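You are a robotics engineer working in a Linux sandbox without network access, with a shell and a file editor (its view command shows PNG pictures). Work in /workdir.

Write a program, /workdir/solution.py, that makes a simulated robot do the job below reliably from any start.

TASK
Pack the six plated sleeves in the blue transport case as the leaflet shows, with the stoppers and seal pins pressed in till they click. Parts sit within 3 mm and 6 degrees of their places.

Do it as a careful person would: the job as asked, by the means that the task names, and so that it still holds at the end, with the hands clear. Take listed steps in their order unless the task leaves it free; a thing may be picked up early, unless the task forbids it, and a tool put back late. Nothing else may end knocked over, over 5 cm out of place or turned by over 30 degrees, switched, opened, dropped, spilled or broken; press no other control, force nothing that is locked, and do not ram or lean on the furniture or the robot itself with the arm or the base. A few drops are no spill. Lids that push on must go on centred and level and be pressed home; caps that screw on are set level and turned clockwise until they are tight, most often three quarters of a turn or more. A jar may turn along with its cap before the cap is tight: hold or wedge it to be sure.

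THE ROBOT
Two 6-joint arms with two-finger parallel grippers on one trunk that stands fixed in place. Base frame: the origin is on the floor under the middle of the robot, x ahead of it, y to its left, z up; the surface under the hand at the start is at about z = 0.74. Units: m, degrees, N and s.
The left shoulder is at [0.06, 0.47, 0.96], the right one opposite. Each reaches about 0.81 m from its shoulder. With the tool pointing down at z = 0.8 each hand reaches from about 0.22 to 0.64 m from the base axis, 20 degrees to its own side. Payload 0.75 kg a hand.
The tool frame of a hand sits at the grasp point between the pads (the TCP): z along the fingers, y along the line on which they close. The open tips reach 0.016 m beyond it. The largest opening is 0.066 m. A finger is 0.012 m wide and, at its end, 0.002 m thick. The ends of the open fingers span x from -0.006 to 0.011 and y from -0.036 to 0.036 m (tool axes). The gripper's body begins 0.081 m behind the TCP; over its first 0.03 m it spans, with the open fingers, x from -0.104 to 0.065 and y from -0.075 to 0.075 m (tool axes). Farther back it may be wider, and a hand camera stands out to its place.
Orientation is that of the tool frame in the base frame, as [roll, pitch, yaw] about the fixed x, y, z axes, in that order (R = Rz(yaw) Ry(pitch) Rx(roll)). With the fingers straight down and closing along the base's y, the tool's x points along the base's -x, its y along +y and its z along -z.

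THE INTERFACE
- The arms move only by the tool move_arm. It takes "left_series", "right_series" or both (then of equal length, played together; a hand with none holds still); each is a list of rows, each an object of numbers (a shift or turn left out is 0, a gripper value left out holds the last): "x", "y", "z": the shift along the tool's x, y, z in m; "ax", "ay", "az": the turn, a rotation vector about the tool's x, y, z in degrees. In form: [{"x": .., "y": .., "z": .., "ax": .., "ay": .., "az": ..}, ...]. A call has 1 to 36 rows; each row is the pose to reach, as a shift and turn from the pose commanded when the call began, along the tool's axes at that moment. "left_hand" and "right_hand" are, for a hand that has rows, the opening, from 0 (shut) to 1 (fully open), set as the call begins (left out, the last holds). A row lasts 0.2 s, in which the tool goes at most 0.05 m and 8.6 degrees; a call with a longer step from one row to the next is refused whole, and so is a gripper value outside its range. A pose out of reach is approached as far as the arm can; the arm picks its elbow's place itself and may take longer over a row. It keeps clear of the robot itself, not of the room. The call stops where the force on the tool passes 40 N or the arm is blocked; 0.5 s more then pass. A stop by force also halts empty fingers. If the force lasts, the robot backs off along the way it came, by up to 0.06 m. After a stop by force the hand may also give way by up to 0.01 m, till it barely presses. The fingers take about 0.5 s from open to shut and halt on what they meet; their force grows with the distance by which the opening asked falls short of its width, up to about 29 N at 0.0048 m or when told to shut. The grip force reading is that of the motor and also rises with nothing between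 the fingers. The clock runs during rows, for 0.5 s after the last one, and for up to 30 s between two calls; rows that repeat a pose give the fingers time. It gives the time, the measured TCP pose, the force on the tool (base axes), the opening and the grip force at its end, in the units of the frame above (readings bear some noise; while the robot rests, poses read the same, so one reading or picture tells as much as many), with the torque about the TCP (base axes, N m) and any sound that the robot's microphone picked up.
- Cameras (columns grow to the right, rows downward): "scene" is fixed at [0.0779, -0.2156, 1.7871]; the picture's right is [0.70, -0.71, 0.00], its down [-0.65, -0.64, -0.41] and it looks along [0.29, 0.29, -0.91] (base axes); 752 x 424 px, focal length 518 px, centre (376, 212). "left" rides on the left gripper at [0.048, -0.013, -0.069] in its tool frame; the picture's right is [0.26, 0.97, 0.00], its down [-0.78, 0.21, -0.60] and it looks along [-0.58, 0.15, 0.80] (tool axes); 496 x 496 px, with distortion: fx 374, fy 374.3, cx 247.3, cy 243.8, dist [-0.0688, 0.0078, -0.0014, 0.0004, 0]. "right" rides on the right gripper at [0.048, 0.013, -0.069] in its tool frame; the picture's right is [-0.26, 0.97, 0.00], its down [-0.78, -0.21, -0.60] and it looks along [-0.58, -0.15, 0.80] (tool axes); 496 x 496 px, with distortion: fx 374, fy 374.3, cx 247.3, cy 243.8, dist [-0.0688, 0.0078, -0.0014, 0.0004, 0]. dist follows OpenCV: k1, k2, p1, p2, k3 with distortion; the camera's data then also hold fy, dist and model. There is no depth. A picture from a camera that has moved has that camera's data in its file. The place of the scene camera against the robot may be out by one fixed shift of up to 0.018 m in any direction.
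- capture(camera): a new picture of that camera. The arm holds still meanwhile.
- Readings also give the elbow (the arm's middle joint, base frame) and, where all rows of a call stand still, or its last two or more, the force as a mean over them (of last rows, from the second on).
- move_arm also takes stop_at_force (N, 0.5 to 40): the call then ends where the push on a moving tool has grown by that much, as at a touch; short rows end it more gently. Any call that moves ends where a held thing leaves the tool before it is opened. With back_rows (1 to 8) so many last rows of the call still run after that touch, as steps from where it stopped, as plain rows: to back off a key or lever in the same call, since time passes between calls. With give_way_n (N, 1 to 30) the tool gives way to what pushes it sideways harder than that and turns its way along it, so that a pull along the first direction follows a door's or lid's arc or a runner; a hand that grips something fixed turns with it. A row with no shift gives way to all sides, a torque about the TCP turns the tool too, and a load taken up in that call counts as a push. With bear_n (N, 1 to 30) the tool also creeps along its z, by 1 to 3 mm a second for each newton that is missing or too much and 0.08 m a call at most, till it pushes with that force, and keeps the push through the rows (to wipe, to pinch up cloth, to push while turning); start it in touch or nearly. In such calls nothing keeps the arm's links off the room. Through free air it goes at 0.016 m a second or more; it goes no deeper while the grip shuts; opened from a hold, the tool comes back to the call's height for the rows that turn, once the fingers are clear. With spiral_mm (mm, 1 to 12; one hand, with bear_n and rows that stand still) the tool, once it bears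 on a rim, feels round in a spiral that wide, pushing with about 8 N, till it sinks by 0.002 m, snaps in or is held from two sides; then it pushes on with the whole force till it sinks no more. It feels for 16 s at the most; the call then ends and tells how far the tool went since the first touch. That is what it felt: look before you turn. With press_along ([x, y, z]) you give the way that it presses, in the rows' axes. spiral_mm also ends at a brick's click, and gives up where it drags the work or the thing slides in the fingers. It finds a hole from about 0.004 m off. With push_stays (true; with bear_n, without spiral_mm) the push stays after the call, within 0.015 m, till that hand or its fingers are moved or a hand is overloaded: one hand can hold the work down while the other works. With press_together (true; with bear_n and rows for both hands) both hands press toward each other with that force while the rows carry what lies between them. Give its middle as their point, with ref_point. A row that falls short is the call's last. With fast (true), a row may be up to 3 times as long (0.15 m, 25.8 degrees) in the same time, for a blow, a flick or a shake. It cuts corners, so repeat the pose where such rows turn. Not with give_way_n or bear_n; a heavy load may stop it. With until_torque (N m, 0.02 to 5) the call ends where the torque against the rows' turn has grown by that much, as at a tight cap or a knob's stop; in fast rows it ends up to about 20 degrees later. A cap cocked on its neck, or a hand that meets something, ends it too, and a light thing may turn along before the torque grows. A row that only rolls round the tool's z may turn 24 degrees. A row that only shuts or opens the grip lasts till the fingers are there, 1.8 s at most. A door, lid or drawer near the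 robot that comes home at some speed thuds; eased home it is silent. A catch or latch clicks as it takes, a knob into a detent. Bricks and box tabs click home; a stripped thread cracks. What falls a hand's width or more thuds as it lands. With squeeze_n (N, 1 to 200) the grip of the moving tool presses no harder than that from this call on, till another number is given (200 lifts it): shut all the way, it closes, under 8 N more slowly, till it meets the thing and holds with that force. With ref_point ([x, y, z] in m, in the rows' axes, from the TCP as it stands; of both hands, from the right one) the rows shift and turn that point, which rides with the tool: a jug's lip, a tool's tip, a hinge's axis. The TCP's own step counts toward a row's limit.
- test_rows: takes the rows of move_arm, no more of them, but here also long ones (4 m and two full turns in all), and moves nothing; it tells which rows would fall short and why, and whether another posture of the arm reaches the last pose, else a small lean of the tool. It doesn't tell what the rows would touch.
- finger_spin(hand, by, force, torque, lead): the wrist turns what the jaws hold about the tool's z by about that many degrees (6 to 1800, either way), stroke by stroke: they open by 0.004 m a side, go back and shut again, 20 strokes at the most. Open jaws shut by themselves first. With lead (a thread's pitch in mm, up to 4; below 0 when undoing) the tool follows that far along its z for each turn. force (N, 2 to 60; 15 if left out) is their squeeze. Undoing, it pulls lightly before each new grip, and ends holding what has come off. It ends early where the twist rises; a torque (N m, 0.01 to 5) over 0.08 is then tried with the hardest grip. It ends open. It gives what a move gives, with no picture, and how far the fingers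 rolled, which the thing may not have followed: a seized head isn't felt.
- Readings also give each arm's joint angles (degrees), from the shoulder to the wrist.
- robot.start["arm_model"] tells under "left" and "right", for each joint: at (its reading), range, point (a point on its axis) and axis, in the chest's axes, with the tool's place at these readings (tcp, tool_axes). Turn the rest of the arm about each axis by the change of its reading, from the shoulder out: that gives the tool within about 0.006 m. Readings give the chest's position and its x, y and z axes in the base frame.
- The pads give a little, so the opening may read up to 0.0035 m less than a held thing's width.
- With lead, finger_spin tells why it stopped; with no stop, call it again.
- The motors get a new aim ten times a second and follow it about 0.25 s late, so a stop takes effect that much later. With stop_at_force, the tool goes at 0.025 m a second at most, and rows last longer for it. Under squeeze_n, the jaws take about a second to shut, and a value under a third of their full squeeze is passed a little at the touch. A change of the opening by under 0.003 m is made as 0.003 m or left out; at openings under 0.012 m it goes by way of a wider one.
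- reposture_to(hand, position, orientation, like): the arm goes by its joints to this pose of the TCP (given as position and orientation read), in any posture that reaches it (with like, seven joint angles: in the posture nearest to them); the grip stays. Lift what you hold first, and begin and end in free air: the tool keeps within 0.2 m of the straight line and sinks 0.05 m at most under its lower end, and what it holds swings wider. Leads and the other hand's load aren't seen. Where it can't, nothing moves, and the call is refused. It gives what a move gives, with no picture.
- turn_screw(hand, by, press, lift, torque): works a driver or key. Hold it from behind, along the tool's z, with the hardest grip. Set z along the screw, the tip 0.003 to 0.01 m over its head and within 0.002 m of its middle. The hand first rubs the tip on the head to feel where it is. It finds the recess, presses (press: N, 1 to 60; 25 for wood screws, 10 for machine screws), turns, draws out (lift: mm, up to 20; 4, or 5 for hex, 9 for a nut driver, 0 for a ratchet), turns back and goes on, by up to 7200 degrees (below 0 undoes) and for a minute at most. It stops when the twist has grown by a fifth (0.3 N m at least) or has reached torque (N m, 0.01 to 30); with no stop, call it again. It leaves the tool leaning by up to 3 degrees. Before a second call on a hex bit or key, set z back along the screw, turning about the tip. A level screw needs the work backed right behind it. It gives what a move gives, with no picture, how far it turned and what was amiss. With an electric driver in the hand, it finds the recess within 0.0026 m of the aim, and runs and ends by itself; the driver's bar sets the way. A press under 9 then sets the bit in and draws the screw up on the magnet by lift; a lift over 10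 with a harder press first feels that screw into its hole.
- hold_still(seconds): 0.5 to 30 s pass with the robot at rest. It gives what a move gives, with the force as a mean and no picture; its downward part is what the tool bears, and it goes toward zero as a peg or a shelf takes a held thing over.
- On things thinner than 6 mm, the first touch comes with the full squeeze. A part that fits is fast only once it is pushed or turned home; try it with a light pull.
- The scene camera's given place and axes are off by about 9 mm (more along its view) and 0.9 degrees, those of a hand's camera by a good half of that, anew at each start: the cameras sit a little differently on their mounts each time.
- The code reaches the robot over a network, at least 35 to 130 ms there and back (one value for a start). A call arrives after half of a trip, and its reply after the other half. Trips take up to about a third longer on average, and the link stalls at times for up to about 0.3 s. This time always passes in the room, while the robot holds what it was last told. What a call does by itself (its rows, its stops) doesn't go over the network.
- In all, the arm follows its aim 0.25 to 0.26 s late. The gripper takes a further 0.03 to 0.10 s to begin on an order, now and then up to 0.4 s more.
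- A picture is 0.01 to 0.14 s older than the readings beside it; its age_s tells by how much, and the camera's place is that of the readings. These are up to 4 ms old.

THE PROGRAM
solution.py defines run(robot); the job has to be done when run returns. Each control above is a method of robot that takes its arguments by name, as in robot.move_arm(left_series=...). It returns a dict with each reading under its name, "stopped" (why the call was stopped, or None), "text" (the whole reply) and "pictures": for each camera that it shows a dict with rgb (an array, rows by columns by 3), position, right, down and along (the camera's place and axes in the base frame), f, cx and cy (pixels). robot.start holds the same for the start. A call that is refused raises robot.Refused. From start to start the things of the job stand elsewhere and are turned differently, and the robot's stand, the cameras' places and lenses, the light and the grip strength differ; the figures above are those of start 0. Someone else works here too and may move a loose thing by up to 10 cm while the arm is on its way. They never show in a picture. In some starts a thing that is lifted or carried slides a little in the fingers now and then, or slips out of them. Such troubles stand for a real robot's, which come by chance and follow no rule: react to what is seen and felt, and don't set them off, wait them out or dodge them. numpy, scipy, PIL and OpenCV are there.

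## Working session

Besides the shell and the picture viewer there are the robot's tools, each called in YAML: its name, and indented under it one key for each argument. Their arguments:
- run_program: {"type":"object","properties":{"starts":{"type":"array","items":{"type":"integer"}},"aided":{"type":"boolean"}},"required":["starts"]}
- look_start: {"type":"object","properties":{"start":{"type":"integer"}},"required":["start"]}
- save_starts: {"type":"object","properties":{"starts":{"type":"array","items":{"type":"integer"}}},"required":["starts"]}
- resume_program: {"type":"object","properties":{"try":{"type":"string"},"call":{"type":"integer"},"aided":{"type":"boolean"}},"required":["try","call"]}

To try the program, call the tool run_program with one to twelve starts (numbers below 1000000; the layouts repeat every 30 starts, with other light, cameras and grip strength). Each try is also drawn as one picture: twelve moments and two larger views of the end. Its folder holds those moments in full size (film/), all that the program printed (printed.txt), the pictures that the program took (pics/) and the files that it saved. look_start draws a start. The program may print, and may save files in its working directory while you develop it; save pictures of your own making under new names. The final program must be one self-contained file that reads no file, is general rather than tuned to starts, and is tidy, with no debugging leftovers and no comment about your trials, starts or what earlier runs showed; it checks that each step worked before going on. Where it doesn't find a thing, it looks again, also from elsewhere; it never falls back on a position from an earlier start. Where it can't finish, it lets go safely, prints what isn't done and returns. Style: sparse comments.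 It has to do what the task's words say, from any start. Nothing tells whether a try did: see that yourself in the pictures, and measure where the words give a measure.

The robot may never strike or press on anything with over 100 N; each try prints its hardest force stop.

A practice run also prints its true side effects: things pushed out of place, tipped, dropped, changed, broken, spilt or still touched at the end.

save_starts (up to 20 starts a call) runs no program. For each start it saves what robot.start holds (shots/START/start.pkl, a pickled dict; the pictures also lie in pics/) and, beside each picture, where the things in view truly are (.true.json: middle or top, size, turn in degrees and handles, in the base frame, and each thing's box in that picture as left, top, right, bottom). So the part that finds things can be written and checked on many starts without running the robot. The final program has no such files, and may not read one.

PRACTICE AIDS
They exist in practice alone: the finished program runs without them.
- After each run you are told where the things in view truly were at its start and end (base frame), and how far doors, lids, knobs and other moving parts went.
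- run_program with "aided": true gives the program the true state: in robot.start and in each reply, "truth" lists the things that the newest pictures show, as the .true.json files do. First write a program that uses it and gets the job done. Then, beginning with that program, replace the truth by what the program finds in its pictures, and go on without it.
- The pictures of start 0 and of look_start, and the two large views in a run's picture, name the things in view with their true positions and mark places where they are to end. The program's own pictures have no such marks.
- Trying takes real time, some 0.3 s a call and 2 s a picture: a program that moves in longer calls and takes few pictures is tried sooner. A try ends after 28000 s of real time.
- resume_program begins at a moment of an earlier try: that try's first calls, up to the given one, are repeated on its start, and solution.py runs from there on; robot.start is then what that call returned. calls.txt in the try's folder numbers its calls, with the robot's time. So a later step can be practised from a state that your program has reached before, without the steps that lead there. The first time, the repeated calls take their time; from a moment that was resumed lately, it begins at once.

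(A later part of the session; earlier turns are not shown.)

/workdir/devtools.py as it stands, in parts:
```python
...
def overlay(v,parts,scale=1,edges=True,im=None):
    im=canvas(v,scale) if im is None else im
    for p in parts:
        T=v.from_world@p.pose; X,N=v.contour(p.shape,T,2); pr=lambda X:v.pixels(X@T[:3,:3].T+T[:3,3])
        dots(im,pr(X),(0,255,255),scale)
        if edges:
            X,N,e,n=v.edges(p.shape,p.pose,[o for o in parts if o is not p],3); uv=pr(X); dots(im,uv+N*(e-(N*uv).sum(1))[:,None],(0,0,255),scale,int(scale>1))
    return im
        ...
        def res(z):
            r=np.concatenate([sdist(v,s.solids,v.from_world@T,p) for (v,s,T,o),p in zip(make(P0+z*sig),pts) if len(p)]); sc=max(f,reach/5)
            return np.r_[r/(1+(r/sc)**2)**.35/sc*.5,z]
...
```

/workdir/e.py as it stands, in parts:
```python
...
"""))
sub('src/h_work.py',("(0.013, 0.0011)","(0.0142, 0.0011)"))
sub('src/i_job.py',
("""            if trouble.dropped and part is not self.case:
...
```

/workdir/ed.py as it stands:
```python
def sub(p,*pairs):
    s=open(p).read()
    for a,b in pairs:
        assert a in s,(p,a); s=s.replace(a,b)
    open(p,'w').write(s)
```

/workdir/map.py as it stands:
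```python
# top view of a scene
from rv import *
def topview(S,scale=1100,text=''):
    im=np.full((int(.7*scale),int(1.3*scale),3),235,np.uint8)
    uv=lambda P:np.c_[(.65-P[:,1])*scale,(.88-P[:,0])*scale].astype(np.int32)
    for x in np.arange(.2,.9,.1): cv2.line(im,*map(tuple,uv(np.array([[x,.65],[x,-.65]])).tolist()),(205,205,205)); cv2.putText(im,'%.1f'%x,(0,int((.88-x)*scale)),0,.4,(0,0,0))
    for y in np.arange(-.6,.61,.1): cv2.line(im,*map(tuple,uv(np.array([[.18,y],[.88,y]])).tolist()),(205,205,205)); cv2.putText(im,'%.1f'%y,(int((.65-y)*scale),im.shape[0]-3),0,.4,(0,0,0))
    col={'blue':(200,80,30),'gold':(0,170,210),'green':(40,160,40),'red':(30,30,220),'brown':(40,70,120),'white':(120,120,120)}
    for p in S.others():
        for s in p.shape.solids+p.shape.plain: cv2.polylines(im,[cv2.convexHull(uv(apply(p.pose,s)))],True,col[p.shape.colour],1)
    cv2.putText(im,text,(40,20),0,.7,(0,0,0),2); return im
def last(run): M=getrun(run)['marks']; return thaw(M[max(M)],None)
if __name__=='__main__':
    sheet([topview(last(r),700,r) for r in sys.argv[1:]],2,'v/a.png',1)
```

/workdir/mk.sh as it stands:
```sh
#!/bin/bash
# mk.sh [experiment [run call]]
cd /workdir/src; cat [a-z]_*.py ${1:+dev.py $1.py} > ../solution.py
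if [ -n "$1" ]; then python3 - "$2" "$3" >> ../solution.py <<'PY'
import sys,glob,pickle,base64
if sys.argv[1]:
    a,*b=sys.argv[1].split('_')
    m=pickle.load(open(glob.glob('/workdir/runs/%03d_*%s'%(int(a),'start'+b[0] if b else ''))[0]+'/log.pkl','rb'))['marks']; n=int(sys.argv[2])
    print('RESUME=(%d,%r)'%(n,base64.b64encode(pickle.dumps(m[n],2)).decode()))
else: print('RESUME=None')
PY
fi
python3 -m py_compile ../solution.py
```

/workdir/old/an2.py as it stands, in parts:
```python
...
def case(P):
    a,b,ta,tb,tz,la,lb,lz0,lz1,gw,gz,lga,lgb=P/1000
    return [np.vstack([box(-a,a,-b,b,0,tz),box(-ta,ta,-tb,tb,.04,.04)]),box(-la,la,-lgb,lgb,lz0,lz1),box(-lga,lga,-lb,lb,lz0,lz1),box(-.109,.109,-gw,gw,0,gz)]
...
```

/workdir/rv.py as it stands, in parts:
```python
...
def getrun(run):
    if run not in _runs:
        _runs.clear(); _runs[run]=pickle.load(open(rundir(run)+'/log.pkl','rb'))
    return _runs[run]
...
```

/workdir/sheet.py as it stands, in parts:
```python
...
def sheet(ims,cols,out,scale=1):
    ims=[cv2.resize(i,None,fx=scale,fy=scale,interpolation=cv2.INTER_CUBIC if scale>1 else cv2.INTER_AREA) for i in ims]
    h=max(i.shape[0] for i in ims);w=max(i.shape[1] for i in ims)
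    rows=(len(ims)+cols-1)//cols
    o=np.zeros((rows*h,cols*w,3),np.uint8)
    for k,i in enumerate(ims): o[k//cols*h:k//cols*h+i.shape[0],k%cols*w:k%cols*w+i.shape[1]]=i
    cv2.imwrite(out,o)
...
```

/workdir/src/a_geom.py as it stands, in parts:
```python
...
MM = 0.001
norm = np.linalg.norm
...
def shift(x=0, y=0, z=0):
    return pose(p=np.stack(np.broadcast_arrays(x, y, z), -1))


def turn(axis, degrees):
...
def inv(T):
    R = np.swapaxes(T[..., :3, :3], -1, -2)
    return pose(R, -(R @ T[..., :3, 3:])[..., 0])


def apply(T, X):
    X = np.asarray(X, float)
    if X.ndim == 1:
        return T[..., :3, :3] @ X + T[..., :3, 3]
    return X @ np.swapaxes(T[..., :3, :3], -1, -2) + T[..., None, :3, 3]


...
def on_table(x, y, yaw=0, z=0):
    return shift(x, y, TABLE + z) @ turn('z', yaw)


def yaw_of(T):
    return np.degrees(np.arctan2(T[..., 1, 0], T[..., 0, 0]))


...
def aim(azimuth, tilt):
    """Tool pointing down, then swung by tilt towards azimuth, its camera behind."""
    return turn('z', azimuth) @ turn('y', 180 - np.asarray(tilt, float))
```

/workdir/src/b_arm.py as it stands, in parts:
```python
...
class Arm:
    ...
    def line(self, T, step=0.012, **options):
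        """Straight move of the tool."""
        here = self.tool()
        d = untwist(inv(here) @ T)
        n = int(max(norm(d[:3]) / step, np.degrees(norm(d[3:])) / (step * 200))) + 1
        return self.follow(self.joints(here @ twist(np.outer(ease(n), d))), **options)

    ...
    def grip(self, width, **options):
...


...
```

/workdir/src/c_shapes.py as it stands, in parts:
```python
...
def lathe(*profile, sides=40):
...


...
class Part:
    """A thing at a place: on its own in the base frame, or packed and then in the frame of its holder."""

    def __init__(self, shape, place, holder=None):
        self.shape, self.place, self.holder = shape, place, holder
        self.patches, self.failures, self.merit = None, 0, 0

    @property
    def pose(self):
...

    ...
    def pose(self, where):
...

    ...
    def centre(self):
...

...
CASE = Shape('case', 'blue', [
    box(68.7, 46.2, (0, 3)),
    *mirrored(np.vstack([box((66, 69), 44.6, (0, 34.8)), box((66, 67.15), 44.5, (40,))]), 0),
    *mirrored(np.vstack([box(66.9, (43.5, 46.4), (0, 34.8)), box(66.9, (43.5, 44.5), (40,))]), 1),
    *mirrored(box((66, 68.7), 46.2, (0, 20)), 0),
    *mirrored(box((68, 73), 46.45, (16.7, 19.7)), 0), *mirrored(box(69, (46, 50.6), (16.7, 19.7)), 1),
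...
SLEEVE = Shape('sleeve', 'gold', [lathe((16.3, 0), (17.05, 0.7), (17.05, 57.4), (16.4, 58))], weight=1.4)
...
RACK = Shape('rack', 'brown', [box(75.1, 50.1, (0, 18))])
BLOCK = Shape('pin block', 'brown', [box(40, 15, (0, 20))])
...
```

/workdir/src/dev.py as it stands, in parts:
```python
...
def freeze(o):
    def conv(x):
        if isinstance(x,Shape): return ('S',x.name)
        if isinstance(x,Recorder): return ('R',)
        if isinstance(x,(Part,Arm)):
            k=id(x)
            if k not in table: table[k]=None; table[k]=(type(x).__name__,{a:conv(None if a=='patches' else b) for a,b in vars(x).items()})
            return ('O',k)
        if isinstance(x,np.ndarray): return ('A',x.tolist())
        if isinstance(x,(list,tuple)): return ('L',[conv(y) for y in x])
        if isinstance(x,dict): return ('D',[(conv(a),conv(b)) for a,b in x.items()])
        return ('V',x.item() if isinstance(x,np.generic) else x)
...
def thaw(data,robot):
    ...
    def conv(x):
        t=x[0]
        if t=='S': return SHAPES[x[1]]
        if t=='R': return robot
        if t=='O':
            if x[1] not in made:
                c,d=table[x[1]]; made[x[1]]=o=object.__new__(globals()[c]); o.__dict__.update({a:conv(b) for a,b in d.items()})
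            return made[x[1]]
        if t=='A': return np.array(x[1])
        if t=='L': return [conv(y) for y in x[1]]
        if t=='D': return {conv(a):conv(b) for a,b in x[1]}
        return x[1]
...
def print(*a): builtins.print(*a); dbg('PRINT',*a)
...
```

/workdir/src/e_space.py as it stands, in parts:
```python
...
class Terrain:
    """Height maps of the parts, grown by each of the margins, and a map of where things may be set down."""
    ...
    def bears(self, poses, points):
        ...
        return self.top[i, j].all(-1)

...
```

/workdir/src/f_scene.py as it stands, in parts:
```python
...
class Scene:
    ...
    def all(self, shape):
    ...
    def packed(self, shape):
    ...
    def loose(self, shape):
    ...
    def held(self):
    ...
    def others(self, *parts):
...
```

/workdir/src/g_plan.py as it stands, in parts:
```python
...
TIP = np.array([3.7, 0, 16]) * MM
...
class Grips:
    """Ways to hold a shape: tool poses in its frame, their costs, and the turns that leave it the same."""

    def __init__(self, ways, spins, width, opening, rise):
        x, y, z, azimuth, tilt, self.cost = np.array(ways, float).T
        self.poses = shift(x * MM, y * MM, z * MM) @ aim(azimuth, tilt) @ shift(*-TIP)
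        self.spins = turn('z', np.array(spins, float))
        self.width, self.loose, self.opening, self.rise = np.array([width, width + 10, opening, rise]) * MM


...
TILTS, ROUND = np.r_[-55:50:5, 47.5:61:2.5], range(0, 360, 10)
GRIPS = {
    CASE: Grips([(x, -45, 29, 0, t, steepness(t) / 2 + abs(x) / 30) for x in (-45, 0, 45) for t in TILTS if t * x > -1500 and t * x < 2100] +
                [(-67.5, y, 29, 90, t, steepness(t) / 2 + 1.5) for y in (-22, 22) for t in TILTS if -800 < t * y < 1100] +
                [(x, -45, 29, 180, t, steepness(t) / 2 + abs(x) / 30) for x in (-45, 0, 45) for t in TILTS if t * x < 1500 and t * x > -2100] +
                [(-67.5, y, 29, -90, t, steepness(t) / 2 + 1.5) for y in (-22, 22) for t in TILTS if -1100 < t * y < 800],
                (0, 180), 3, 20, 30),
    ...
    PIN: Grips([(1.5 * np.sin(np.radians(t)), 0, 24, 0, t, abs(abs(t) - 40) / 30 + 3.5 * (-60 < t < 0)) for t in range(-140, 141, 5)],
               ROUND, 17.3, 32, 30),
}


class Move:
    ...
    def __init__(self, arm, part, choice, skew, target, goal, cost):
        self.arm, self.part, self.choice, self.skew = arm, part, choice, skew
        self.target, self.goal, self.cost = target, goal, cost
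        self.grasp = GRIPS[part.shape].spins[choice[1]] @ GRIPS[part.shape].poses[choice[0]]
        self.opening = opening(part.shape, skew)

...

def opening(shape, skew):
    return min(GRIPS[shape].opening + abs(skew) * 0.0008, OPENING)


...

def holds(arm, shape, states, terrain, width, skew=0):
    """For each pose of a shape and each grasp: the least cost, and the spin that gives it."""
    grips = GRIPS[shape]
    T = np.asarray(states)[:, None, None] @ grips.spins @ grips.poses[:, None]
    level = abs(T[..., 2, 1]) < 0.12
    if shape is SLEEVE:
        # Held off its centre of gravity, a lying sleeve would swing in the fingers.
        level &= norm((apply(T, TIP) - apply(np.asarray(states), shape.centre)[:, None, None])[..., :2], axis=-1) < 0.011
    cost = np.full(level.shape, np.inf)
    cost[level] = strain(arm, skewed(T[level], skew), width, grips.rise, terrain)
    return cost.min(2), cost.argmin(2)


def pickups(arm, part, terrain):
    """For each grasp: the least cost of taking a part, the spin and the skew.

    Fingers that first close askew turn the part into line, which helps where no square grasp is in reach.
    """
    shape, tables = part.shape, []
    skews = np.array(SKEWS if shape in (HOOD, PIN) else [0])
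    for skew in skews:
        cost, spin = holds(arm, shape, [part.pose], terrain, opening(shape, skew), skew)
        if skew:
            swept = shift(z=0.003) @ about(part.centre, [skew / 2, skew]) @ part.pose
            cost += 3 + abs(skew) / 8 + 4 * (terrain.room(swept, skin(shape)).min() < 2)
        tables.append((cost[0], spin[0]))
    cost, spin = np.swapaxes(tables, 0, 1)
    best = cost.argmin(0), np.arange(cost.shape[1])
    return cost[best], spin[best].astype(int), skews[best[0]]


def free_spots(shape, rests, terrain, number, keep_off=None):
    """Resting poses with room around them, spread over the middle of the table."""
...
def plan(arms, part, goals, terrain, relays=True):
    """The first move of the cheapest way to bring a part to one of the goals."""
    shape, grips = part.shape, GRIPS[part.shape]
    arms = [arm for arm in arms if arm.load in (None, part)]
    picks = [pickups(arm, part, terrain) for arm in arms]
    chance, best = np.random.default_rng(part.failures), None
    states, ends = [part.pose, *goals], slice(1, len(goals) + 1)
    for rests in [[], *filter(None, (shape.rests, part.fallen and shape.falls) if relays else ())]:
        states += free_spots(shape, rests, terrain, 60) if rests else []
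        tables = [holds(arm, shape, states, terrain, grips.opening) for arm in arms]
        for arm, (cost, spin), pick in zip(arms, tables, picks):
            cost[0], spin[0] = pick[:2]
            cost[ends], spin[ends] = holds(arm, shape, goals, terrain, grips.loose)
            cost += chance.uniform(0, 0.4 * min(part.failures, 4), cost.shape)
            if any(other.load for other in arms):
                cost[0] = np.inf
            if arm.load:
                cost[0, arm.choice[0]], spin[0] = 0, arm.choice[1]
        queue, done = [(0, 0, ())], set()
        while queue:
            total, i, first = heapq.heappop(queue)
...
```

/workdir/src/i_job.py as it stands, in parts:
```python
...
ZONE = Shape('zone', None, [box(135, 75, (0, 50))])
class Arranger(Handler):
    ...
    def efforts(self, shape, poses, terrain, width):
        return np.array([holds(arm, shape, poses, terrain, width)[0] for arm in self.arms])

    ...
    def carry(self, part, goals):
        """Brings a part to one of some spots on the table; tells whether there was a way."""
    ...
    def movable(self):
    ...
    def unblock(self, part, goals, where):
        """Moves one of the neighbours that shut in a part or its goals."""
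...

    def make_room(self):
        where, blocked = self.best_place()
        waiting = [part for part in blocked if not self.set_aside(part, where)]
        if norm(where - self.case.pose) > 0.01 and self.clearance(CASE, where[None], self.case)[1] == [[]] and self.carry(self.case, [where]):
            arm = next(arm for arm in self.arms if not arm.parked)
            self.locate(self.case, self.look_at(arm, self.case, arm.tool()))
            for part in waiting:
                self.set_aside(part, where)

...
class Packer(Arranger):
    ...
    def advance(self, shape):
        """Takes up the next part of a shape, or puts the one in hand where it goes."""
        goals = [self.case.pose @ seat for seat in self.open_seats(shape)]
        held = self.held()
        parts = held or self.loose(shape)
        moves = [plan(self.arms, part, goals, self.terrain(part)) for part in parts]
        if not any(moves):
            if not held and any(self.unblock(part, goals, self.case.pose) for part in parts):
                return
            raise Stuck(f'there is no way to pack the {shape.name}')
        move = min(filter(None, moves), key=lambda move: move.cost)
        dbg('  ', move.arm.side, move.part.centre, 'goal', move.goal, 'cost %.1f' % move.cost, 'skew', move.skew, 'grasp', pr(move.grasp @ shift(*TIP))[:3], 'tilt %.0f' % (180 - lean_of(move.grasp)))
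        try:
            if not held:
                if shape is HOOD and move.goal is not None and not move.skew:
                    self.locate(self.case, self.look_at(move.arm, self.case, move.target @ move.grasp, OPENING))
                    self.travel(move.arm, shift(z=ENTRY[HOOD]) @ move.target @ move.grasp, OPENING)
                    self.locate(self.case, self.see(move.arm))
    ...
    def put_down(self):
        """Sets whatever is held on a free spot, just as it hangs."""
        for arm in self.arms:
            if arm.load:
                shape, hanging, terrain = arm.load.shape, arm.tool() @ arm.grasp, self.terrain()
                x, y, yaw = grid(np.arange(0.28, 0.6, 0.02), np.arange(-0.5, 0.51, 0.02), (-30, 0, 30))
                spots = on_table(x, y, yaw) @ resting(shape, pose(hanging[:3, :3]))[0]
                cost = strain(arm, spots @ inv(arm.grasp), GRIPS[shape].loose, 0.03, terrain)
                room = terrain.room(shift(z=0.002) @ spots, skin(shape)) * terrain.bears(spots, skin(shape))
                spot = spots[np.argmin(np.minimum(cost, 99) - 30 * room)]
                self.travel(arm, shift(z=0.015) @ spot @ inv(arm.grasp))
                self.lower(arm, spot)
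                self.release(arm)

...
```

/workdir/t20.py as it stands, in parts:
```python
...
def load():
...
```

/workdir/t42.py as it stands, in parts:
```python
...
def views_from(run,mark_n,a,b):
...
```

```bash
cd /workdir && cp solution.py old/prod_034.py && cat rv.py st.sh t43.py && grep -vE 'measure|settle|TRUE|lower|bring' runs/033_start58/out.txt | sed -n '/== call 5[0-9][0-9]/,$p' | head -60
```

```text
# rv.py run cols scale call...  : overlay of believed state on the pictures
from devtools import *
import glob,sys
exec('\n'.join(open(f).read() for f in sorted(glob.glob('/workdir/src/[a-z]_*.py'))+['/workdir/src/dev.py']))
Scene.see=_see
del print
def dbg(*a): print(*a)
_runs={}
def rundir(run):
    a,*b=str(run).split('_'); return glob.glob('/workdir/runs/%03d_*%s'%(int(a),'start'+b[0] if b else ''))[0]
def getrun(run):
    if run not in _runs:
        _runs.clear(); _runs[run]=pickle.load(open(rundir(run)+'/log.pkl','rb'))
    return _runs[run]
def shot(run,n):
    D=getrun(run); _,side,st=[s for s in D['shots'] if s[0]==n][0]
    S=thaw(st,None); arm=S.arms[side=='right']; x=[l for l in D['log'] if l[3]==n][0][2]
    p=dict(x['pictures'][side])
    if p['rgb'].ndim<3: p['rgb']=cv2.imdecode(p['rgb'],1)
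    v=View(arm,p); v.n=n; return S,arm,v
def draw(run,n,scale=1,raw=False):
    S,arm,v=shot(run,n)
    P=[p for p in S.others() if p.shape is not LEAFLET and apply(v.from_world,p.centre)[2]>0 and norm(p.centre-v.pose[:3,3])<.45]
    im=canvas(v,scale) if raw else overlay(v,P,scale); cv2.putText(im,str(n),(5,20),0,.7,(0,255,0),2); return im
if __name__=='__main__':
    run,cols,scale=sys.argv[1],int(sys.argv[2]),float(sys.argv[3])
    sheet([draw(run,abs(int(n)),1,int(n)<0) for n in sys.argv[4:]],cols,'v/a.png',scale)
#!/usr/bin/env python3
import sys,glob,re,itertools
for d in sorted(glob.glob('/workdir/runs/%03d_*'%int(sys.argv[1])),key=lambda d:int(d.split('start')[1])):
    L=open(d+'/out.txt').read().split('\n'); print('--',d.split('/')[-1],'snaps',sum('heard: snap' in l for l in L),[l[:22] for l in L if l.startswith('end')])
    L=[l.strip()[:120] for l in L if re.search(r'TROUBLE|found|left the tool|passed its|blocked|leant|s body|HOP hood [1-9]|better|thud|^[A-Za-z]*Error|PRINT|AUDIT',l)]
    for k,g in itertools.groupby(L,lambda l:re.sub(r'TROUBLE \d+','',l)):
        g=list(g); print('  ',g[0],'x%d'%len(g) if len(g)>1 else '')
from t42 import *
for run,m,a,b,at in (('32_37',491,492,503,None),('32_46',510,523,555,None),('32_43',603,591,603,(.44,.06)),('32_43',793,794,893,(.44,.06))):
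    S,V=views_from(run,m,a,b)
    for arm in S.arms:
        if arm.load: S.parts.remove(arm.load); arm.load=None
    gone=min(S.all(SLEEVE),key=lambda p:norm(p.centre[:2]-at)) if at else max(S.loose(SLEEVE),key=lambda p:p.centre[2])
    S.parts.remove(gone); t=time.time(); S.discover(SLEEVE,V,True); p=S.parts[-1]
    print(run,len(V),'%.0fs'%(time.time()-t),'lacking',S.lacking(SLEEVE),p.centre*1e3,lean_of(p.pose),p.merit)
    if S.lacking(SLEEVE): continue
    goals=[S.case.pose@s for s in S.open_seats(SLEEVE)]
    for k in range(5):
        mv=plan(S.arms,p,goals,S.terrain(p))
        if not mv: print('  none'); break
        print('  ',mv.arm.side,'%.1f'%mv.cost,pr(mv.grasp@shift(*TIP))[:3],180-lean_of(mv.grasp),mv.target[:3,3],lean_of(mv.target),mv.goal)
        if mv.goal is not None: break
        p.pose=mv.target
== call 500 t 1087.8 real 739 sleeve
   right [ 0.6  -0.09  0.8 ] goal 0 cost 4.2 skew 0 grasp [ 0. -0. 50.] tilt 25
   in hand 502 sleeve [(46, 58), (43, 59), (44, 59)] [-0.1 -0.  -0.3  0.   0.3 -0. ] w 0.0337
   off [ 0.6  0.4  0.3 -0.3  0.4 -0.1]
   SEAT [-44.6  22.3   4.    0.    0.  -89.8]
== call 519 t 1115.8 real 761 sleeve
   right [ 0.33 -0.1   0.76] goal None cost 18.1 skew 0 grasp [ 6. -0. 29.] tilt 90
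   gripped 0.0338 [ 0.9 -0.2 -0.6  0.   0.2  0.2] q [54.76 35.23 95.96 -3.43 50.04  6.07]
   in hand 532 sleeve [(58, 120), (63, 119), (68, 120)] [ 0.2 -0.  -0.3 -0.  -0.2  0.2] w 0.0338
== call 532 t 1136.5 real 774 sleeve
   right [ 0.33 -0.1   0.79] goal None cost 18.1 skew 0 grasp [ 6. -0. 29.] tilt 90
   in hand 534 sleeve [(104, 155), (104, 153), (107, 154)] [0.2 0.  0.6 0.1 0.5 0.2] w 0.0335
   off [-0.1 -0.9  0.1  0.1 -0.4  0. ]
== call 538 t 1151.1 real 785 sleeve
   left [ 0.35 -0.12  0.76] goal None cost 12.1 skew 0 grasp [ 4.5 -0.  29. ] tilt 48
   gripped 0.0335 [ 0.1  0.2 -0.3  0.1  0.   0.2] q [-69.72  55.45  67.9   46.65  28.86 -73.83]
   in hand 553 sleeve [(63, 100), (60, 99), (66, 101)] [-0.2 -0.1  0.1 -0.3  0.3 -0.2] w 0.0335
== call 553 t 1190.7 real 806 sleeve
   left [ 0.35 -0.12  0.78] goal None cost 10.6 skew 0 grasp [ 4.5 -0.  29. ] tilt 48
== call 554 t 1194.1 real 809 sleeve
TROUBLE 554 the sleeve slipped from the hand
   ends 3.002175523289319 0.0006861614769902723 58
   sought sleeve [ 0.35 -0.12  0.87] -> [(array([ 0.36, -0.1 ,  0.76]), np.float64(90.04773905355324))]
== call 567 t 1239.4 real 834 sleeve
== call 567 t 1239.4 real 837 sleeve
TROUBLE 567 there is no way to pack the sleeve
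== call 567 t 1239.4 real 837 sleeve
  workload 9.74270153049386 ['sleeve'] 1
== call 567 t 1239.4 real 843 sleeve
== call 567 t 1239.4 real 846 sleeve
TROUBLE 567 there is no way to pack the sleeve
== call 567 t 1239.4 real 846 sleeve
  workload 9.74270153049386 ['sleeve'] 1
== call 567 t 1239.4 real 852 sleeve
== call 567 t 1239.4 real 854 sleeve
TROUBLE 567 there is no way to pack the sleeve
== call 567 t 1239.4 real 854 sleeve
  workload 9.74270153049386 ['sleeve'] 1
== call 567 t 1239.4 real 859 sleeve
== call 567 t 1239.4 real 861 sleeve
TROUBLE 567 there is no way to pack the sleeve
== call 567 t 1239.4 real 861 sleeve
  workload 9.74270153049386 ['sleeve'] 1
== call 567 t 1239.4 real 867 sleeve
== call 567 t 1239.4 real 870 sleeve
TROUBLE 567 there is no way to pack the sleeve
== call 567 t 1239.4 real 870 sleeve
  workload 9.74270153049386 ['sleeve'] 1
== call 567 t 1239.4 real 876 sleeve
== call 567 t 1239.4 real 878 sleeve
TROUBLE 567 there is no way to pack the sleeve
== call 567 t 1239.4 real 878 sleeve
  workload 9.74270153049386 ['sleeve'] 1
== call 567 t 1239.4 real 885 sleeve
== call 567 t 1239.4 real 888 sleeve
TROUBLE 567 there is no way to pack the sleeve
== call 567 t 1239.4 real 888 sleeve
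  workload 9.74270153049386 ['sleeve'] 1
== call 567 t 1239.4 real 894 sleeve
== call 567 t 1239.4 real 897 sleeve
```

```bash
cd /workdir && cat > ends.py <<'EOF'
import sys,glob,cv2,numpy as np
# last hand pictures + last film frame of each try in a run
rows=[]
for d in sorted(glob.glob('runs/%03d_start*'%int(sys.argv[1]))):
    im=cv2.imread(sorted(glob.glob(d+'/film/*.png'))[-1])
    b,g,r=[im[...,k].astype(float) for k in range(3)]
    red=(r>1.9*g)&(r>1.9*b)&(r>90); red[:,:int(im.shape[1]*.3)]=0
    green=(g>1.15*r)&(g>1.02*b)&(g>60); green[:,:int(im.shape[1]*.33)]=0
    ys,xs=np.nonzero(green); x,y=(int(np.median(xs)),int(np.median(ys))) if len(xs) else (im.shape[1]//2,im.shape[0]//2)
    h=int(im.shape[1]*.1); c=np.pad(im,((h,h),(h,h),(0,0)))[y:y+2*h,x:x+2*h]
    c=cv2.resize(c,(320,320),interpolation=cv2.INTER_CUBIC); cv2.putText(c,d.split('_')[-1],(4,16),0,.55,(255,255,255),2); rows.append(c)
while len(rows)%4: rows.append(rows[0]*0)
cv2.imwrite('v/a.png',np.vstack([np.hstack(rows[i:i+4]) for i in range(0,len(rows),4)]))
EOF
python3 ends.py 34 && echo ok
```

```text
ok
```

View /workdir/v/a.png

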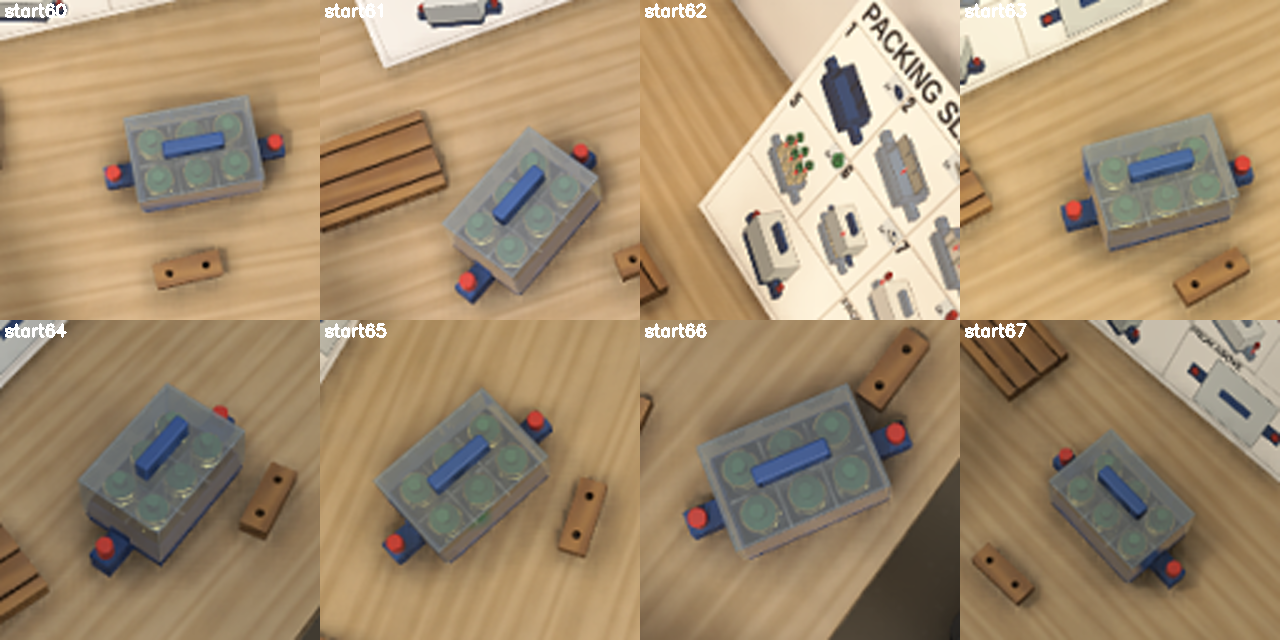

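```bash
cd /workdir && python3 - <<'EOF'
import cv2,glob,numpy as np
out=[]
for s in (62,65):
    d='runs/034_start%d'%s
    out.append(cv2.resize(cv2.imread(sorted(glob.glob(d+'/film/*.png'))[-1])[60:424,150:620],(640,496)))
a=np.hstack(out)
P=sorted(glob.glob('runs/034_start65/pics/*.png')); print(len(P),P[-6:])
b=np.hstack([cv2.resize(cv2.imread(p),(320,320)) for p in [P[-1],P[-3],P[-5],P[-9]]])
cv2.imwrite('v/a.png',np.vstack([a,b]))
EOF
```

```text
176 ['runs/034_start65/pics/933_left.png', 'runs/034_start65/pics/944_left.png', 'runs/034_start65/pics/946_left.png', 'runs/034_start65/pics/954_left.png', 'runs/034_start65/pics/957_left.png', 'runs/034_start65/pics/972_left.png']
```

View /workdir/v/a.png

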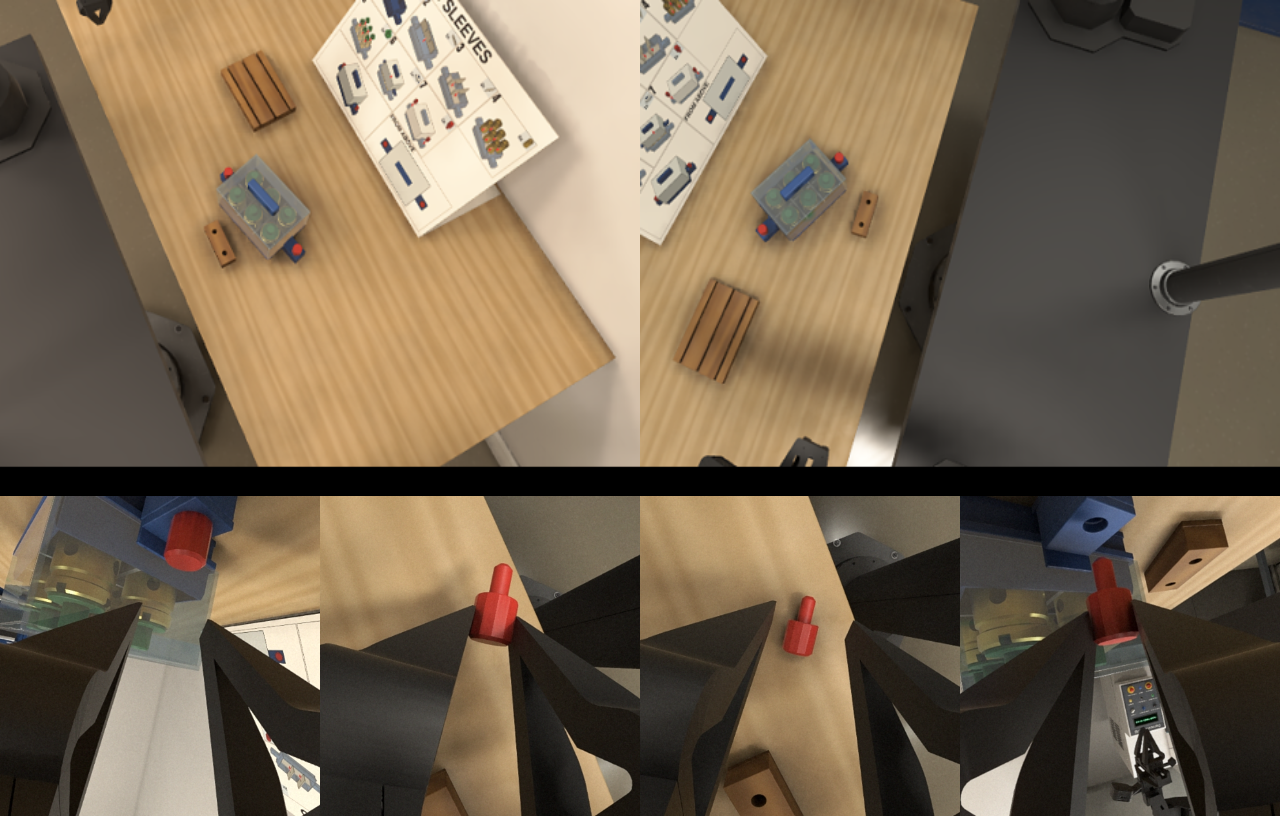

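```bash
cd /workdir && cat t42.py && python3 - <<'EOF'
import pickle
D=pickle.load(open('runs/033_start58/log.pkl','rb')); print([s[0] for s in D['shots'] if s[0]>545])
EOF
```

```text
from rv import *
import time
def views_from(run,mark_n,a,b):
    D=getrun(run); S=thaw(D['marks'][mark_n],None); V=[]
    for l in D['log'][1:]:
        if l[0]!='capture':
            for arm in S.arms:
                if l[3]<=b and (arm.side+'_series' in l[1] or l[1].get('hand')==arm.side): arm.note(l[2])
        elif a<=l[3]<=b and l[1]['camera']!='scene':
            arm=S.arms[l[1]['camera']=='right']; p=dict(l[2]['pictures'][arm.side]); p['rgb']=cv2.imdecode(p['rgb'],1)
            v=View(arm,p); v.n=l[3]; v.truth=l[2].get('truth'); V.append(v)
    return S,V
if __name__=='__main__':
  ims=[]
  for run,m,a,b,at in (('32_37',491,492,503,None),('32_37',491,503,535,None),('32_46',510,511,523,None),('32_46',510,523,555,None),('32_43',793,794,804,(.44,.06)),('32_43',793,804,836,(.44,.06)),('32_32',497,498,508,None),('32_32',497,508,540,None)):
    S,V=views_from(run,m,a,b)
    gone=min(S.all(SLEEVE),key=lambda p:norm(p.centre[:2]-at)) if at else max(S.loose(SLEEVE),key=lambda p:p.centre[2])
    S.parts.remove(gone); t=time.time(); S.discover(SLEEVE,V,True); p=S.parts[-1]
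    print(run,len(V),'%.0fs'%(time.time()-t),'lacking',S.lacking(SLEEVE),p.centre*1e3,lean_of(p.pose),p.merit)
    T=[t for v in V for t in (v.truth or []) if 'sleeve' in t['name'] and norm(np.array(t['centre'])-p.centre)<.02]
    if T: print('   true',T[0]['centre'],T[0].get('tilt'))
    if len(V)<5 and not S.lacking(SLEEVE): ims+=[overlay(v,[p]) for v in V]
  if ims: sheet(ims,3,'v/a.png',.8)
[553, 560, 563, 567]
```

```bash
cd /workdir && cat sim.py | head -80
```

```text
# plan-level dry run of the whole job from a surveyed state
from map import *
import time,rv,mkscenes
class R: 
    n=0; marks={}; t0=0; now=0; Refused=KeyError
LOG=[]
def take(self,m):
    q=m.arm.joints(m.reach(m.part.pose))
    if q[2]<46: LOG.append('[q3=%.0f]'%q[2])
    if m.skew: m.part.pose=about(apply(m.part.pose@m.grasp,TIP),m.skew)@m.part.pose; LOG.append('skew%d'%m.skew); return
    m.arm.load,m.arm.choice,m.arm.grasp=m.part,m.choice,inv(m.grasp); m.part.holder=None; m.part.place=shift(z=.1)@m.part.pose
    LOG.append('%s%s%.0f%s'%(m.part.shape.name.split()[-1][:2],m.arm.side[0].upper(),m.cost,'s%d'%m.skew if m.skew else ''))
def set_down(self,m): m.arm.load=None; m.part.pose=m.target; LOG[-1]+='>'
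def put(self,m): m.arm.q=m.arm.joints(m.target@m.grasp); self.tgt=m.target
def release(self,arm,holder=None): p=arm.load; arm.load=None; p.holder=holder; p.pose=self.tgt
def drag(self,m,place,foot=0):
    mo=place@inv(m.part.place); LOG.append('DRAG')
    for p in self.all(RACK)+self.loose(LONG)+self.loose(SHORT): p.pose=mo@p.pose
def nop(*a,**k): pass
for n,f in dict(take=take,set_down=set_down,slot_in=put,stand_in=put,press_in=put,cover=put,release=release,drag=drag,seek=nop,inspect=nop,see=nop,travel=nop,locate=nop,look_at=nop,straighten=nop,back_off=nop).items(): setattr(Packer,n,f)
rv.mark=rv.truth=nop
def dry(S,verbose=False):
    rv.dbg=print if verbose else nop; S.robot=R; LOG.clear(); t=time.time()
    for a in S.arms: a.parked=False
    try: S.pack()
    except Trouble as e: LOG.append('FAIL '+str(e))
    print(' '.join(LOG),'| %.0f s'%(time.time()-t),flush=True)
TOPS=pickle.load(open('tops.pkl','rb'))
def first(run):
    M=getrun(run)['marks']; S=thaw(M[min(M)],None)
    if run in TOPS: S.top=TOPS[run]
    return S
def made(s):
    S=first('23_7')
    for a in S.arms: a.calibrate(np.zeros(21))
    P,T=mkscenes.layout(s,vars(rv)); S.parts=P; S.case=S.all(CASE)[0]; S.home=None
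    L=S.all(LONG)[0]; mid=min(S.all(SHORT),key=lambda p:norm(p.centre-L.centre)); P.append(Part(RACK,on_table(*mid.centre[:2],yaw_of(L.pose))))
    far=min(p.centre[0] for p in P)>.335; S.top=(GROUND[...,0]>(.326 if far else .276))&(GROUND[...,1]>S.case.centre[1]-.41)
    P.append(Part(BLOCK,on_table(.4 if far else .345,S.case.centre[1],90)))
    for shape in(STOPPER,PIN,PIN): P.append(Part(shape,free_spots(shape,shape.rests,S.terrain(),9)[-1]))
    return S
if __name__=='__main__':
    for r in sys.argv[1:]:
        if r!='-v': print(r,end=': '); dry(first(r) if '_' in r else made(int(r)),'-v' in sys.argv)
```

```bash
cd /workdir && python3 rv.py 33_58 3 0.85 560 563 567 && echo ok
```

```text
Traceback (most recent call last):
  File "/workdir/rv.py", line 27, in <module>
    sheet([draw(run,abs(int(n)),1,int(n)<0) for n in sys.argv[4:]],cols,'v/a.png',scale)
           ~~~~^^^^^^^^^^^^^^^^^^^^^^^^^^^^
  File "/workdir/rv.py", line 22, in draw
    S,arm,v=shot(run,n)
            ~~~~^^^^^^^
  File "/workdir/rv.py", line 17, in shot
    S=thaw(st,None); arm=S.arms[side=='right']; x=[l for l in D['log'] if l[3]==n][0][2]
  File "<string>", line 2055, in thaw
TypeError: cannot unpack non-iterable NoneType object
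```

```bash
cd /workdir && cat > t45.py <<'EOF'
from t42 import *
S,V=views_from('33_58',567,556,567)
sheet([overlay(v,[p for p in S.loose(SLEEVE)]) for v in V],3,'v/a.png',.85)
p=S.loose(SLEEVE)[0]; print(pr(inv(S.case.pose)@p.pose), apply(inv(S.case.pose),p.centre)*1e3,(inv(S.case.pose)@p.pose)[:3,2])
EOF
python3 t45.py
```

```text
[-117.    25.1   17.2 -100.   -42.9  -99.9] [-96.97  46.13  17.13] [ 0.69  0.72 -0.  ]
```

View /workdir/v/a.png

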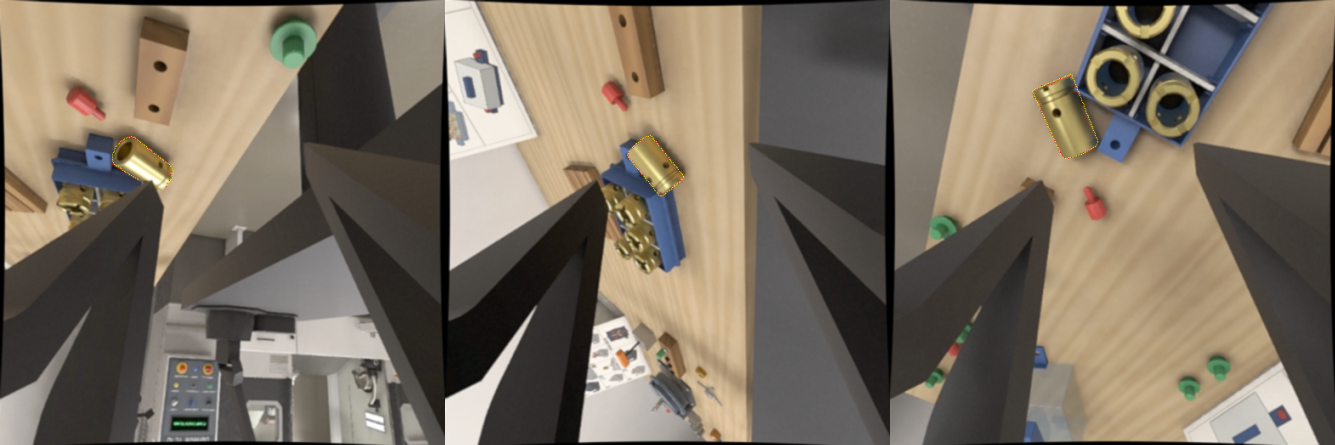

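```bash
cd /workdir && cat ed.py && python3 - <<'EOF'
from ed import sub
sub('src/c_shapes.py',
('''    def __init__(self, shape, place, holder=None):
        self.shape, self.place, self.holder = shape, place, holder
        self.patches, self.failures, self.merit = None, 0, 0
''','''    patches, failures, merit, makeshift = None, 0, 0, None

    def __init__(self, shape, place, holder=None):
        self.shape, self.place, self.holder = shape, place, holder

    @property
    def grips(self):
        return self.makeshift or GRIPS[self.shape]
'''))
sub('src/g_plan.py',
('''    def __init__(self, ways, spins, width, opening, rise):''','''    def __init__(self, ways, spins, width, opening, rise, roll=0):'''),
('''aim(azimuth, tilt) @ shift(*-TIP)''','''aim(azimuth, tilt) @ turn('z', roll) @ shift(*-TIP)'''),
('''np.array([width, width + 10, opening, rise]) * MM''','''np.array([width, min(width + 10, opening), opening, rise]) * MM'''),
('''               ROUND, 17.3, 32, 30),
}
''','''               ROUND, 17.3, 32, 30),
}
ENDWISE = Grips([(-short * np.sign(t), 0, 29, 0, t, short / 8) for short in (0, 6) for t in (-90, 90)], ROUND, 56.5, 66, 40, roll=90)
'''),
('''GRIPS[part.shape].spins[choice[1]] @ GRIPS[part.shape].poses[choice[0]]
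        self.opening = opening(part.shape, skew)''','''part.grips.spins[choice[1]] @ part.grips.poses[choice[0]]
        self.opening = opening(part.grips, skew)'''),
('''def opening(shape, skew):
    return min(GRIPS[shape].opening +''','''def opening(grips, skew):
    return min(grips.opening +'''),
('''def holds(arm, shape, states, terrain, width, skew=0):
    """For each pose of a shape and each grasp: the least cost, and the spin that gives it."""
    grips = GRIPS[shape]
''','''def holds(arm, grips, states, terrain, width, skew=0):
    """For each pose of a part and each grasp: the least cost, and the spin that gives it."""
'''),
('''    if shape is SLEEVE:
''','''    if grips is GRIPS[SLEEVE]:
'''),
('''apply(np.asarray(states), shape.centre)''','''apply(np.asarray(states), SLEEVE.centre)'''),
('''holds(arm, shape, [part.pose], terrain, opening(shape, skew), skew)''','''holds(arm, part.grips, [part.pose], terrain, opening(part.grips, skew), skew)'''),
('''    shape, grips = part.shape, GRIPS[part.shape]
    arms =''','''    shape, grips = part.shape, part.grips
    arms ='''),
('''holds(arm, shape, states, terrain, grips.opening)''','''holds(arm, grips, states, terrain, grips.opening)'''),
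('''holds(arm, shape, goals, terrain, grips.loose)''','''holds(arm, grips, goals, terrain, grips.loose)'''),
)
s=open('src/h_work.py').read().replace('GRIPS[part.shape]','part.grips'); open('src/h_work.py','w').write(s)
sub('src/i_job.py',
('holds(arm, shape, poses, terrain, width)','holds(arm, GRIPS[shape], poses, terrain, width)'),
('GRIPS[shape].loose, 0.03','arm.load.grips.loose, 0.03'),
('''    def make_room(self):''','''    def pull_out(self, sleeve):
        """A sleeve that has rolled up against something is taken by its ends and laid where it is easy to stand up."""
        terrain, keep_off = self.terrain(sleeve), Terrain([Part(ZONE, self.case.pose)])
        spots, stands = (free_spots(SLEEVE, rests, terrain, 150, keep_off) for rests in (SLEEVE.falls, SLEEVE.rests))
        if not spots or not stands:
            return False
        lying, standing = (self.efforts(SLEEVE, poses, terrain, sleeve.grips.opening) for poses in (spots, stands))
        spots = [spots[i] for i in np.argsort((lying + standing.min(1, keepdims=True)).min((0, 2)))[:12]]
        sleeve.makeshift = ENDWISE
        try:
            return self.carry(sleeve, spots) or self.unblock(sleeve, spots, self.case.pose)
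        finally:
            sleeve.makeshift = sleeve.makeshift if sleeve in self.held() else None

    def make_room(self):'''),
('''            if not held and any(self.unblock(part, goals, self.case.pose) for part in parts):
                return
''','''            if not held and any(self.unblock(part, goals, self.case.pose) or shape is SLEEVE and self.pull_out(part) for part in parts):
                return
'''))
sub('src/h_work.py',('''        arm.grip(part.grips.loose)
        arm.line(shift(z=0.035)''','''        width, part.makeshift = part.grips.loose, None
        arm.grip(width)
        arm.line(shift(z=0.035)'''))
sub('src/dev.py',("        if isinstance(x,Recorder): return ('R',)\n","        if isinstance(x,Recorder): return ('R',)\n        if isinstance(x,Grips): return ('G',[k for k,v in globals().items() if v is x][0])\n"),
("        if t=='R': return robot\n","        if t=='R': return robot\n        if t=='G': return globals()[x[1]]\n"))
EOF
grep -n "GRIPS\[" src/[a-z]_*.py | cut -c1-170
cat > t46.py <<'EOF'
# Monte Carlo: lying sleeves that touch the case / rack / block
from rv import *
import rv,time
rv.dbg=lambda *a:None
rng=np.random.default_rng(1)
def gap(p,others):
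    X=apply(p.pose,lathe(*[(17.05,z) for z in np.linspace(0,58,15)])*MM)
    return min((apply(inv(o.pose),X)@pl[:,:3].T+pl[:,3]).max(1).min() for o in others for pl in o.shape.planes)
def samples(S,p,n,kinds=(CASE,CASE,CASE,RACK,BLOCK)):
    k=0
    while k<n:
        o=S.all(kinds[rng.integers(len(kinds))])[0]
        yaw=yaw_of(o.pose)+(90*rng.integers(4)+rng.normal()*3 if rng.random()<.6 else rng.uniform(0,360))
        d=apply(turn('z',yaw),[0,rng.choice([-1,1]),0]); a=apply(turn('z',yaw),[1,0,0])*(rng.uniform(-.09,.09)-.029)
        fixed=[q for q in S.others(p) if norm(q.centre-o.centre)<.25 and not q.holder]
        for r in np.arange(.16,0,-.002):
            p.pose=on_table(*(o.centre+a+d*r)[:2],yaw)@SLEEVE.falls[0]
            if gap(p,[o])<.002: break
        else: continue
        if gap(p,fixed)<0 or not S.terrain(p).bears(p.pose[None],SLEEVE.centre[None])[0]: continue
        k+=1; yield o
def state(run):
    M=getrun(run)['marks']
    for n in sorted(M):
        S=thaw(M[n],None)
        if len(S.packed(SLEEVE))==4 and not S.held(): return S
if __name__=='__main__':
  for run in sys.argv[1:]:
    S=state(run); p=S.loose(SLEEVE)[0]; res={}
    for o in samples(S,p,40):
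        T=S.terrain(p,*S.movable())
        side=min(pickups(a,p,T)[0].min() for a in S.arms); p.makeshift=ENDWISE
        end=min(pickups(a,p,T)[0].min() for a in S.arms); p.makeshift=None
        key=o.shape.name,'side' if side<99 else 'end' if end<99 else 'none'; res[key]=res.get(key,0)+1
        if key[1]=='none': print('    ',o.shape.name,(apply(inv(o.pose),p.centre)*1e3).round()[:2],(inv(o.pose)@p.pose)[:2,2],p.centre)
    print(run,sorted(res.items()),flush=True)
EOF
ls runs | grep -E '^03[23]'; time python3 t46.py 33_58 33_37 33_43
```

```text
def sub(p,*pairs):
    s=open(p).read()
    for a,b in pairs:
        assert a in s,(p,a); s=s.replace(a,b)
    open(p,'w').write(s)
src/c_shapes.py:47:        return self.makeshift or GRIPS[self.shape]
src/g_plan.py:94:    if grips is GRIPS[SLEEVE]:
src/i_job.py:94:        return np.array([holds(arm, GRIPS[shape], poses, terrain, width)[0] for arm in self.arms])
src/i_job.py:100:            grips, waiting = GRIPS[shape], [part for part in self.loose(shape) if part not in covered]
src/i_job.py:152:        shape, grips = part.shape, GRIPS[part.shape]
src/i_job.py:232:            return np.max([(self.efforts(part.shape, motions @ part.pose, terrain, GRIPS[part.shape].opening)
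src/i_job.py:233:                            + GRIPS[part.shape].cost).min((0, 2)) for part in dividers], 0)
032_start32
032_start35
032_start37
032_start40
032_start43
032_start46
033_start37
033_start43
033_start46
033_start49
033_start53
033_start57
033_start58
     rack [-95. -53.] [-0.06 -1.  ] [ 0.64 -0.02  0.76]
     rack [-14. -71.] [1.   0.09] [0.63 0.06 0.76]
     rack [-51. -70.] [1.   0.04] [0.64 0.02 0.76]
     rack [-94. -36.] [-0.01  1.  ] [ 0.62 -0.03  0.76]
33_58 [(('case', 'end'), 18), (('case', 'side'), 5), (('pin block', 'end'), 1), (('pin block', 'side'), 1), (('rack', 'end'), 7), (('rack', 'none'), 4), (('rack', 'side'), 4)]
     case [-78. -72.] [-0.52  0.85] [0.57 0.   0.76]
     case [-53. -84.] [-0.75  0.67] [0.58 0.03 0.76]
     case [-65. -69.] [1.   0.01] [0.57 0.01 0.76]
33_37 [(('case', 'end'), 9), (('case', 'none'), 3), (('case', 'side'), 9), (('pin block', 'end'), 5), (('pin block', 'side'), 6), (('rack', 'end'), 8)]
     case [80. 83.] [-0.1  1. ] [0.52 0.03 0.76]
33_43 [(('case', 'end'), 15), (('case', 'none'), 1), (('case', 'side'), 6), (('pin block', 'end'), 3), (('pin block', 'side'), 8), (('rack', 'end'), 7)]
real	0m8.838s
user	0m8.770s
sys	0m0.240s
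```

```bash
cd /workdir && ./mk.sh e14 33_58 567 && echo built
```

```text
built
```

resume_program:
  try: "033_start58"
  call: 567
  aided: true

```text
start 58: the program ran to its end; ended at 1407 s after 83 calls; force stops 0; side effects: none; picture: runs/035_start58/film.png
truly, at the start (base frame, m): transport case middle [0.5, -0.22, 0.76], turned -90.0 degrees; long divider middle [0.61, 0.052, 0.765], turned -86.0 degrees; short divider middle [0.54, 0.047, 0.765], turned -86.0 degrees; short divider middle [0.575, 0.049, 0.765], turned -86.0 degrees; plated sleeve middle [0.634, -0.241, 0.769], turned -148.0 degrees; plated sleeve middle [0.413, 0.029, 0.769], turned 132.0 degrees; plated sleeve middle [0.329, -0.101, 0.769], turned 125.0 degrees; plated sleeve middle [0.592, -0.097, 0.769], turned -115.0 degrees; plated sleeve middle [0.365, 0.13, 0.769], turned -48.0 degrees; plated sleeve middle [0.325, 0.214, 0.769], turned -7.0 degrees; clear hood middle [0.486, -0.519, 0.784], turned -58.0 degrees; green stopper middle [0.64, -0.36, 0.753], turned -141.0 degrees; green stopper middle [0.378, -0.296, 0.753], turned -3.0 degrees; green stopper middle [0.309, -0.595, 0.753], turned -15.0 degrees; green stopper middle [0.271, -0.282, 0.753], turned -169.0 degrees; green stopper middle [0.33, -0.445, 0.753], turned -68.0 degrees
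truly, at the end (base frame, m): transport case middle [0.397, -0.004, 0.76], turned -90.0 degrees; long divider middle [0.397, -0.004, 0.761], turned -90.0 degrees; short divider middle [0.397, 0.018, 0.761], turned 0.0 degrees; short divider middle [0.397, -0.027, 0.761], turned 0.0 degrees; plated sleeve middle [0.42, -0.048, 0.773], turned -119.0 degrees; plated sleeve middle [0.375, 0.04, 0.773], turned 136.0 degrees; plated sleeve middle [0.419, -0.004, 0.773], turned 161.0 degrees; plated sleeve middle [0.376, -0.049, 0.773], turned -110.0 degrees; plated sleeve middle [0.375, -0.005, 0.773], turned -62.0 degrees; plated sleeve middle [0.419, 0.04, 0.773], turned 7.0 degrees; clear hood middle [0.486, -0.519, 0.784], turned -58.0 degrees; green stopper middle [0.64, -0.36, 0.753], turned -141.0 degrees; green stopper middle [0.378, -0.296, 0.753], turned -3.0 degrees; green stopper middle [0.309, -0.595, 0.753], turned -15.0 degrees; green stopper middle [0.271, -0.282, 0.753], turned -169.0 degrees; green stopper middle [0.33, -0.445, 0.753], turned -68.0 degrees
Giving up: 
Not done: 6 x stopper, 1 x hood, 2 x seal pin.
```

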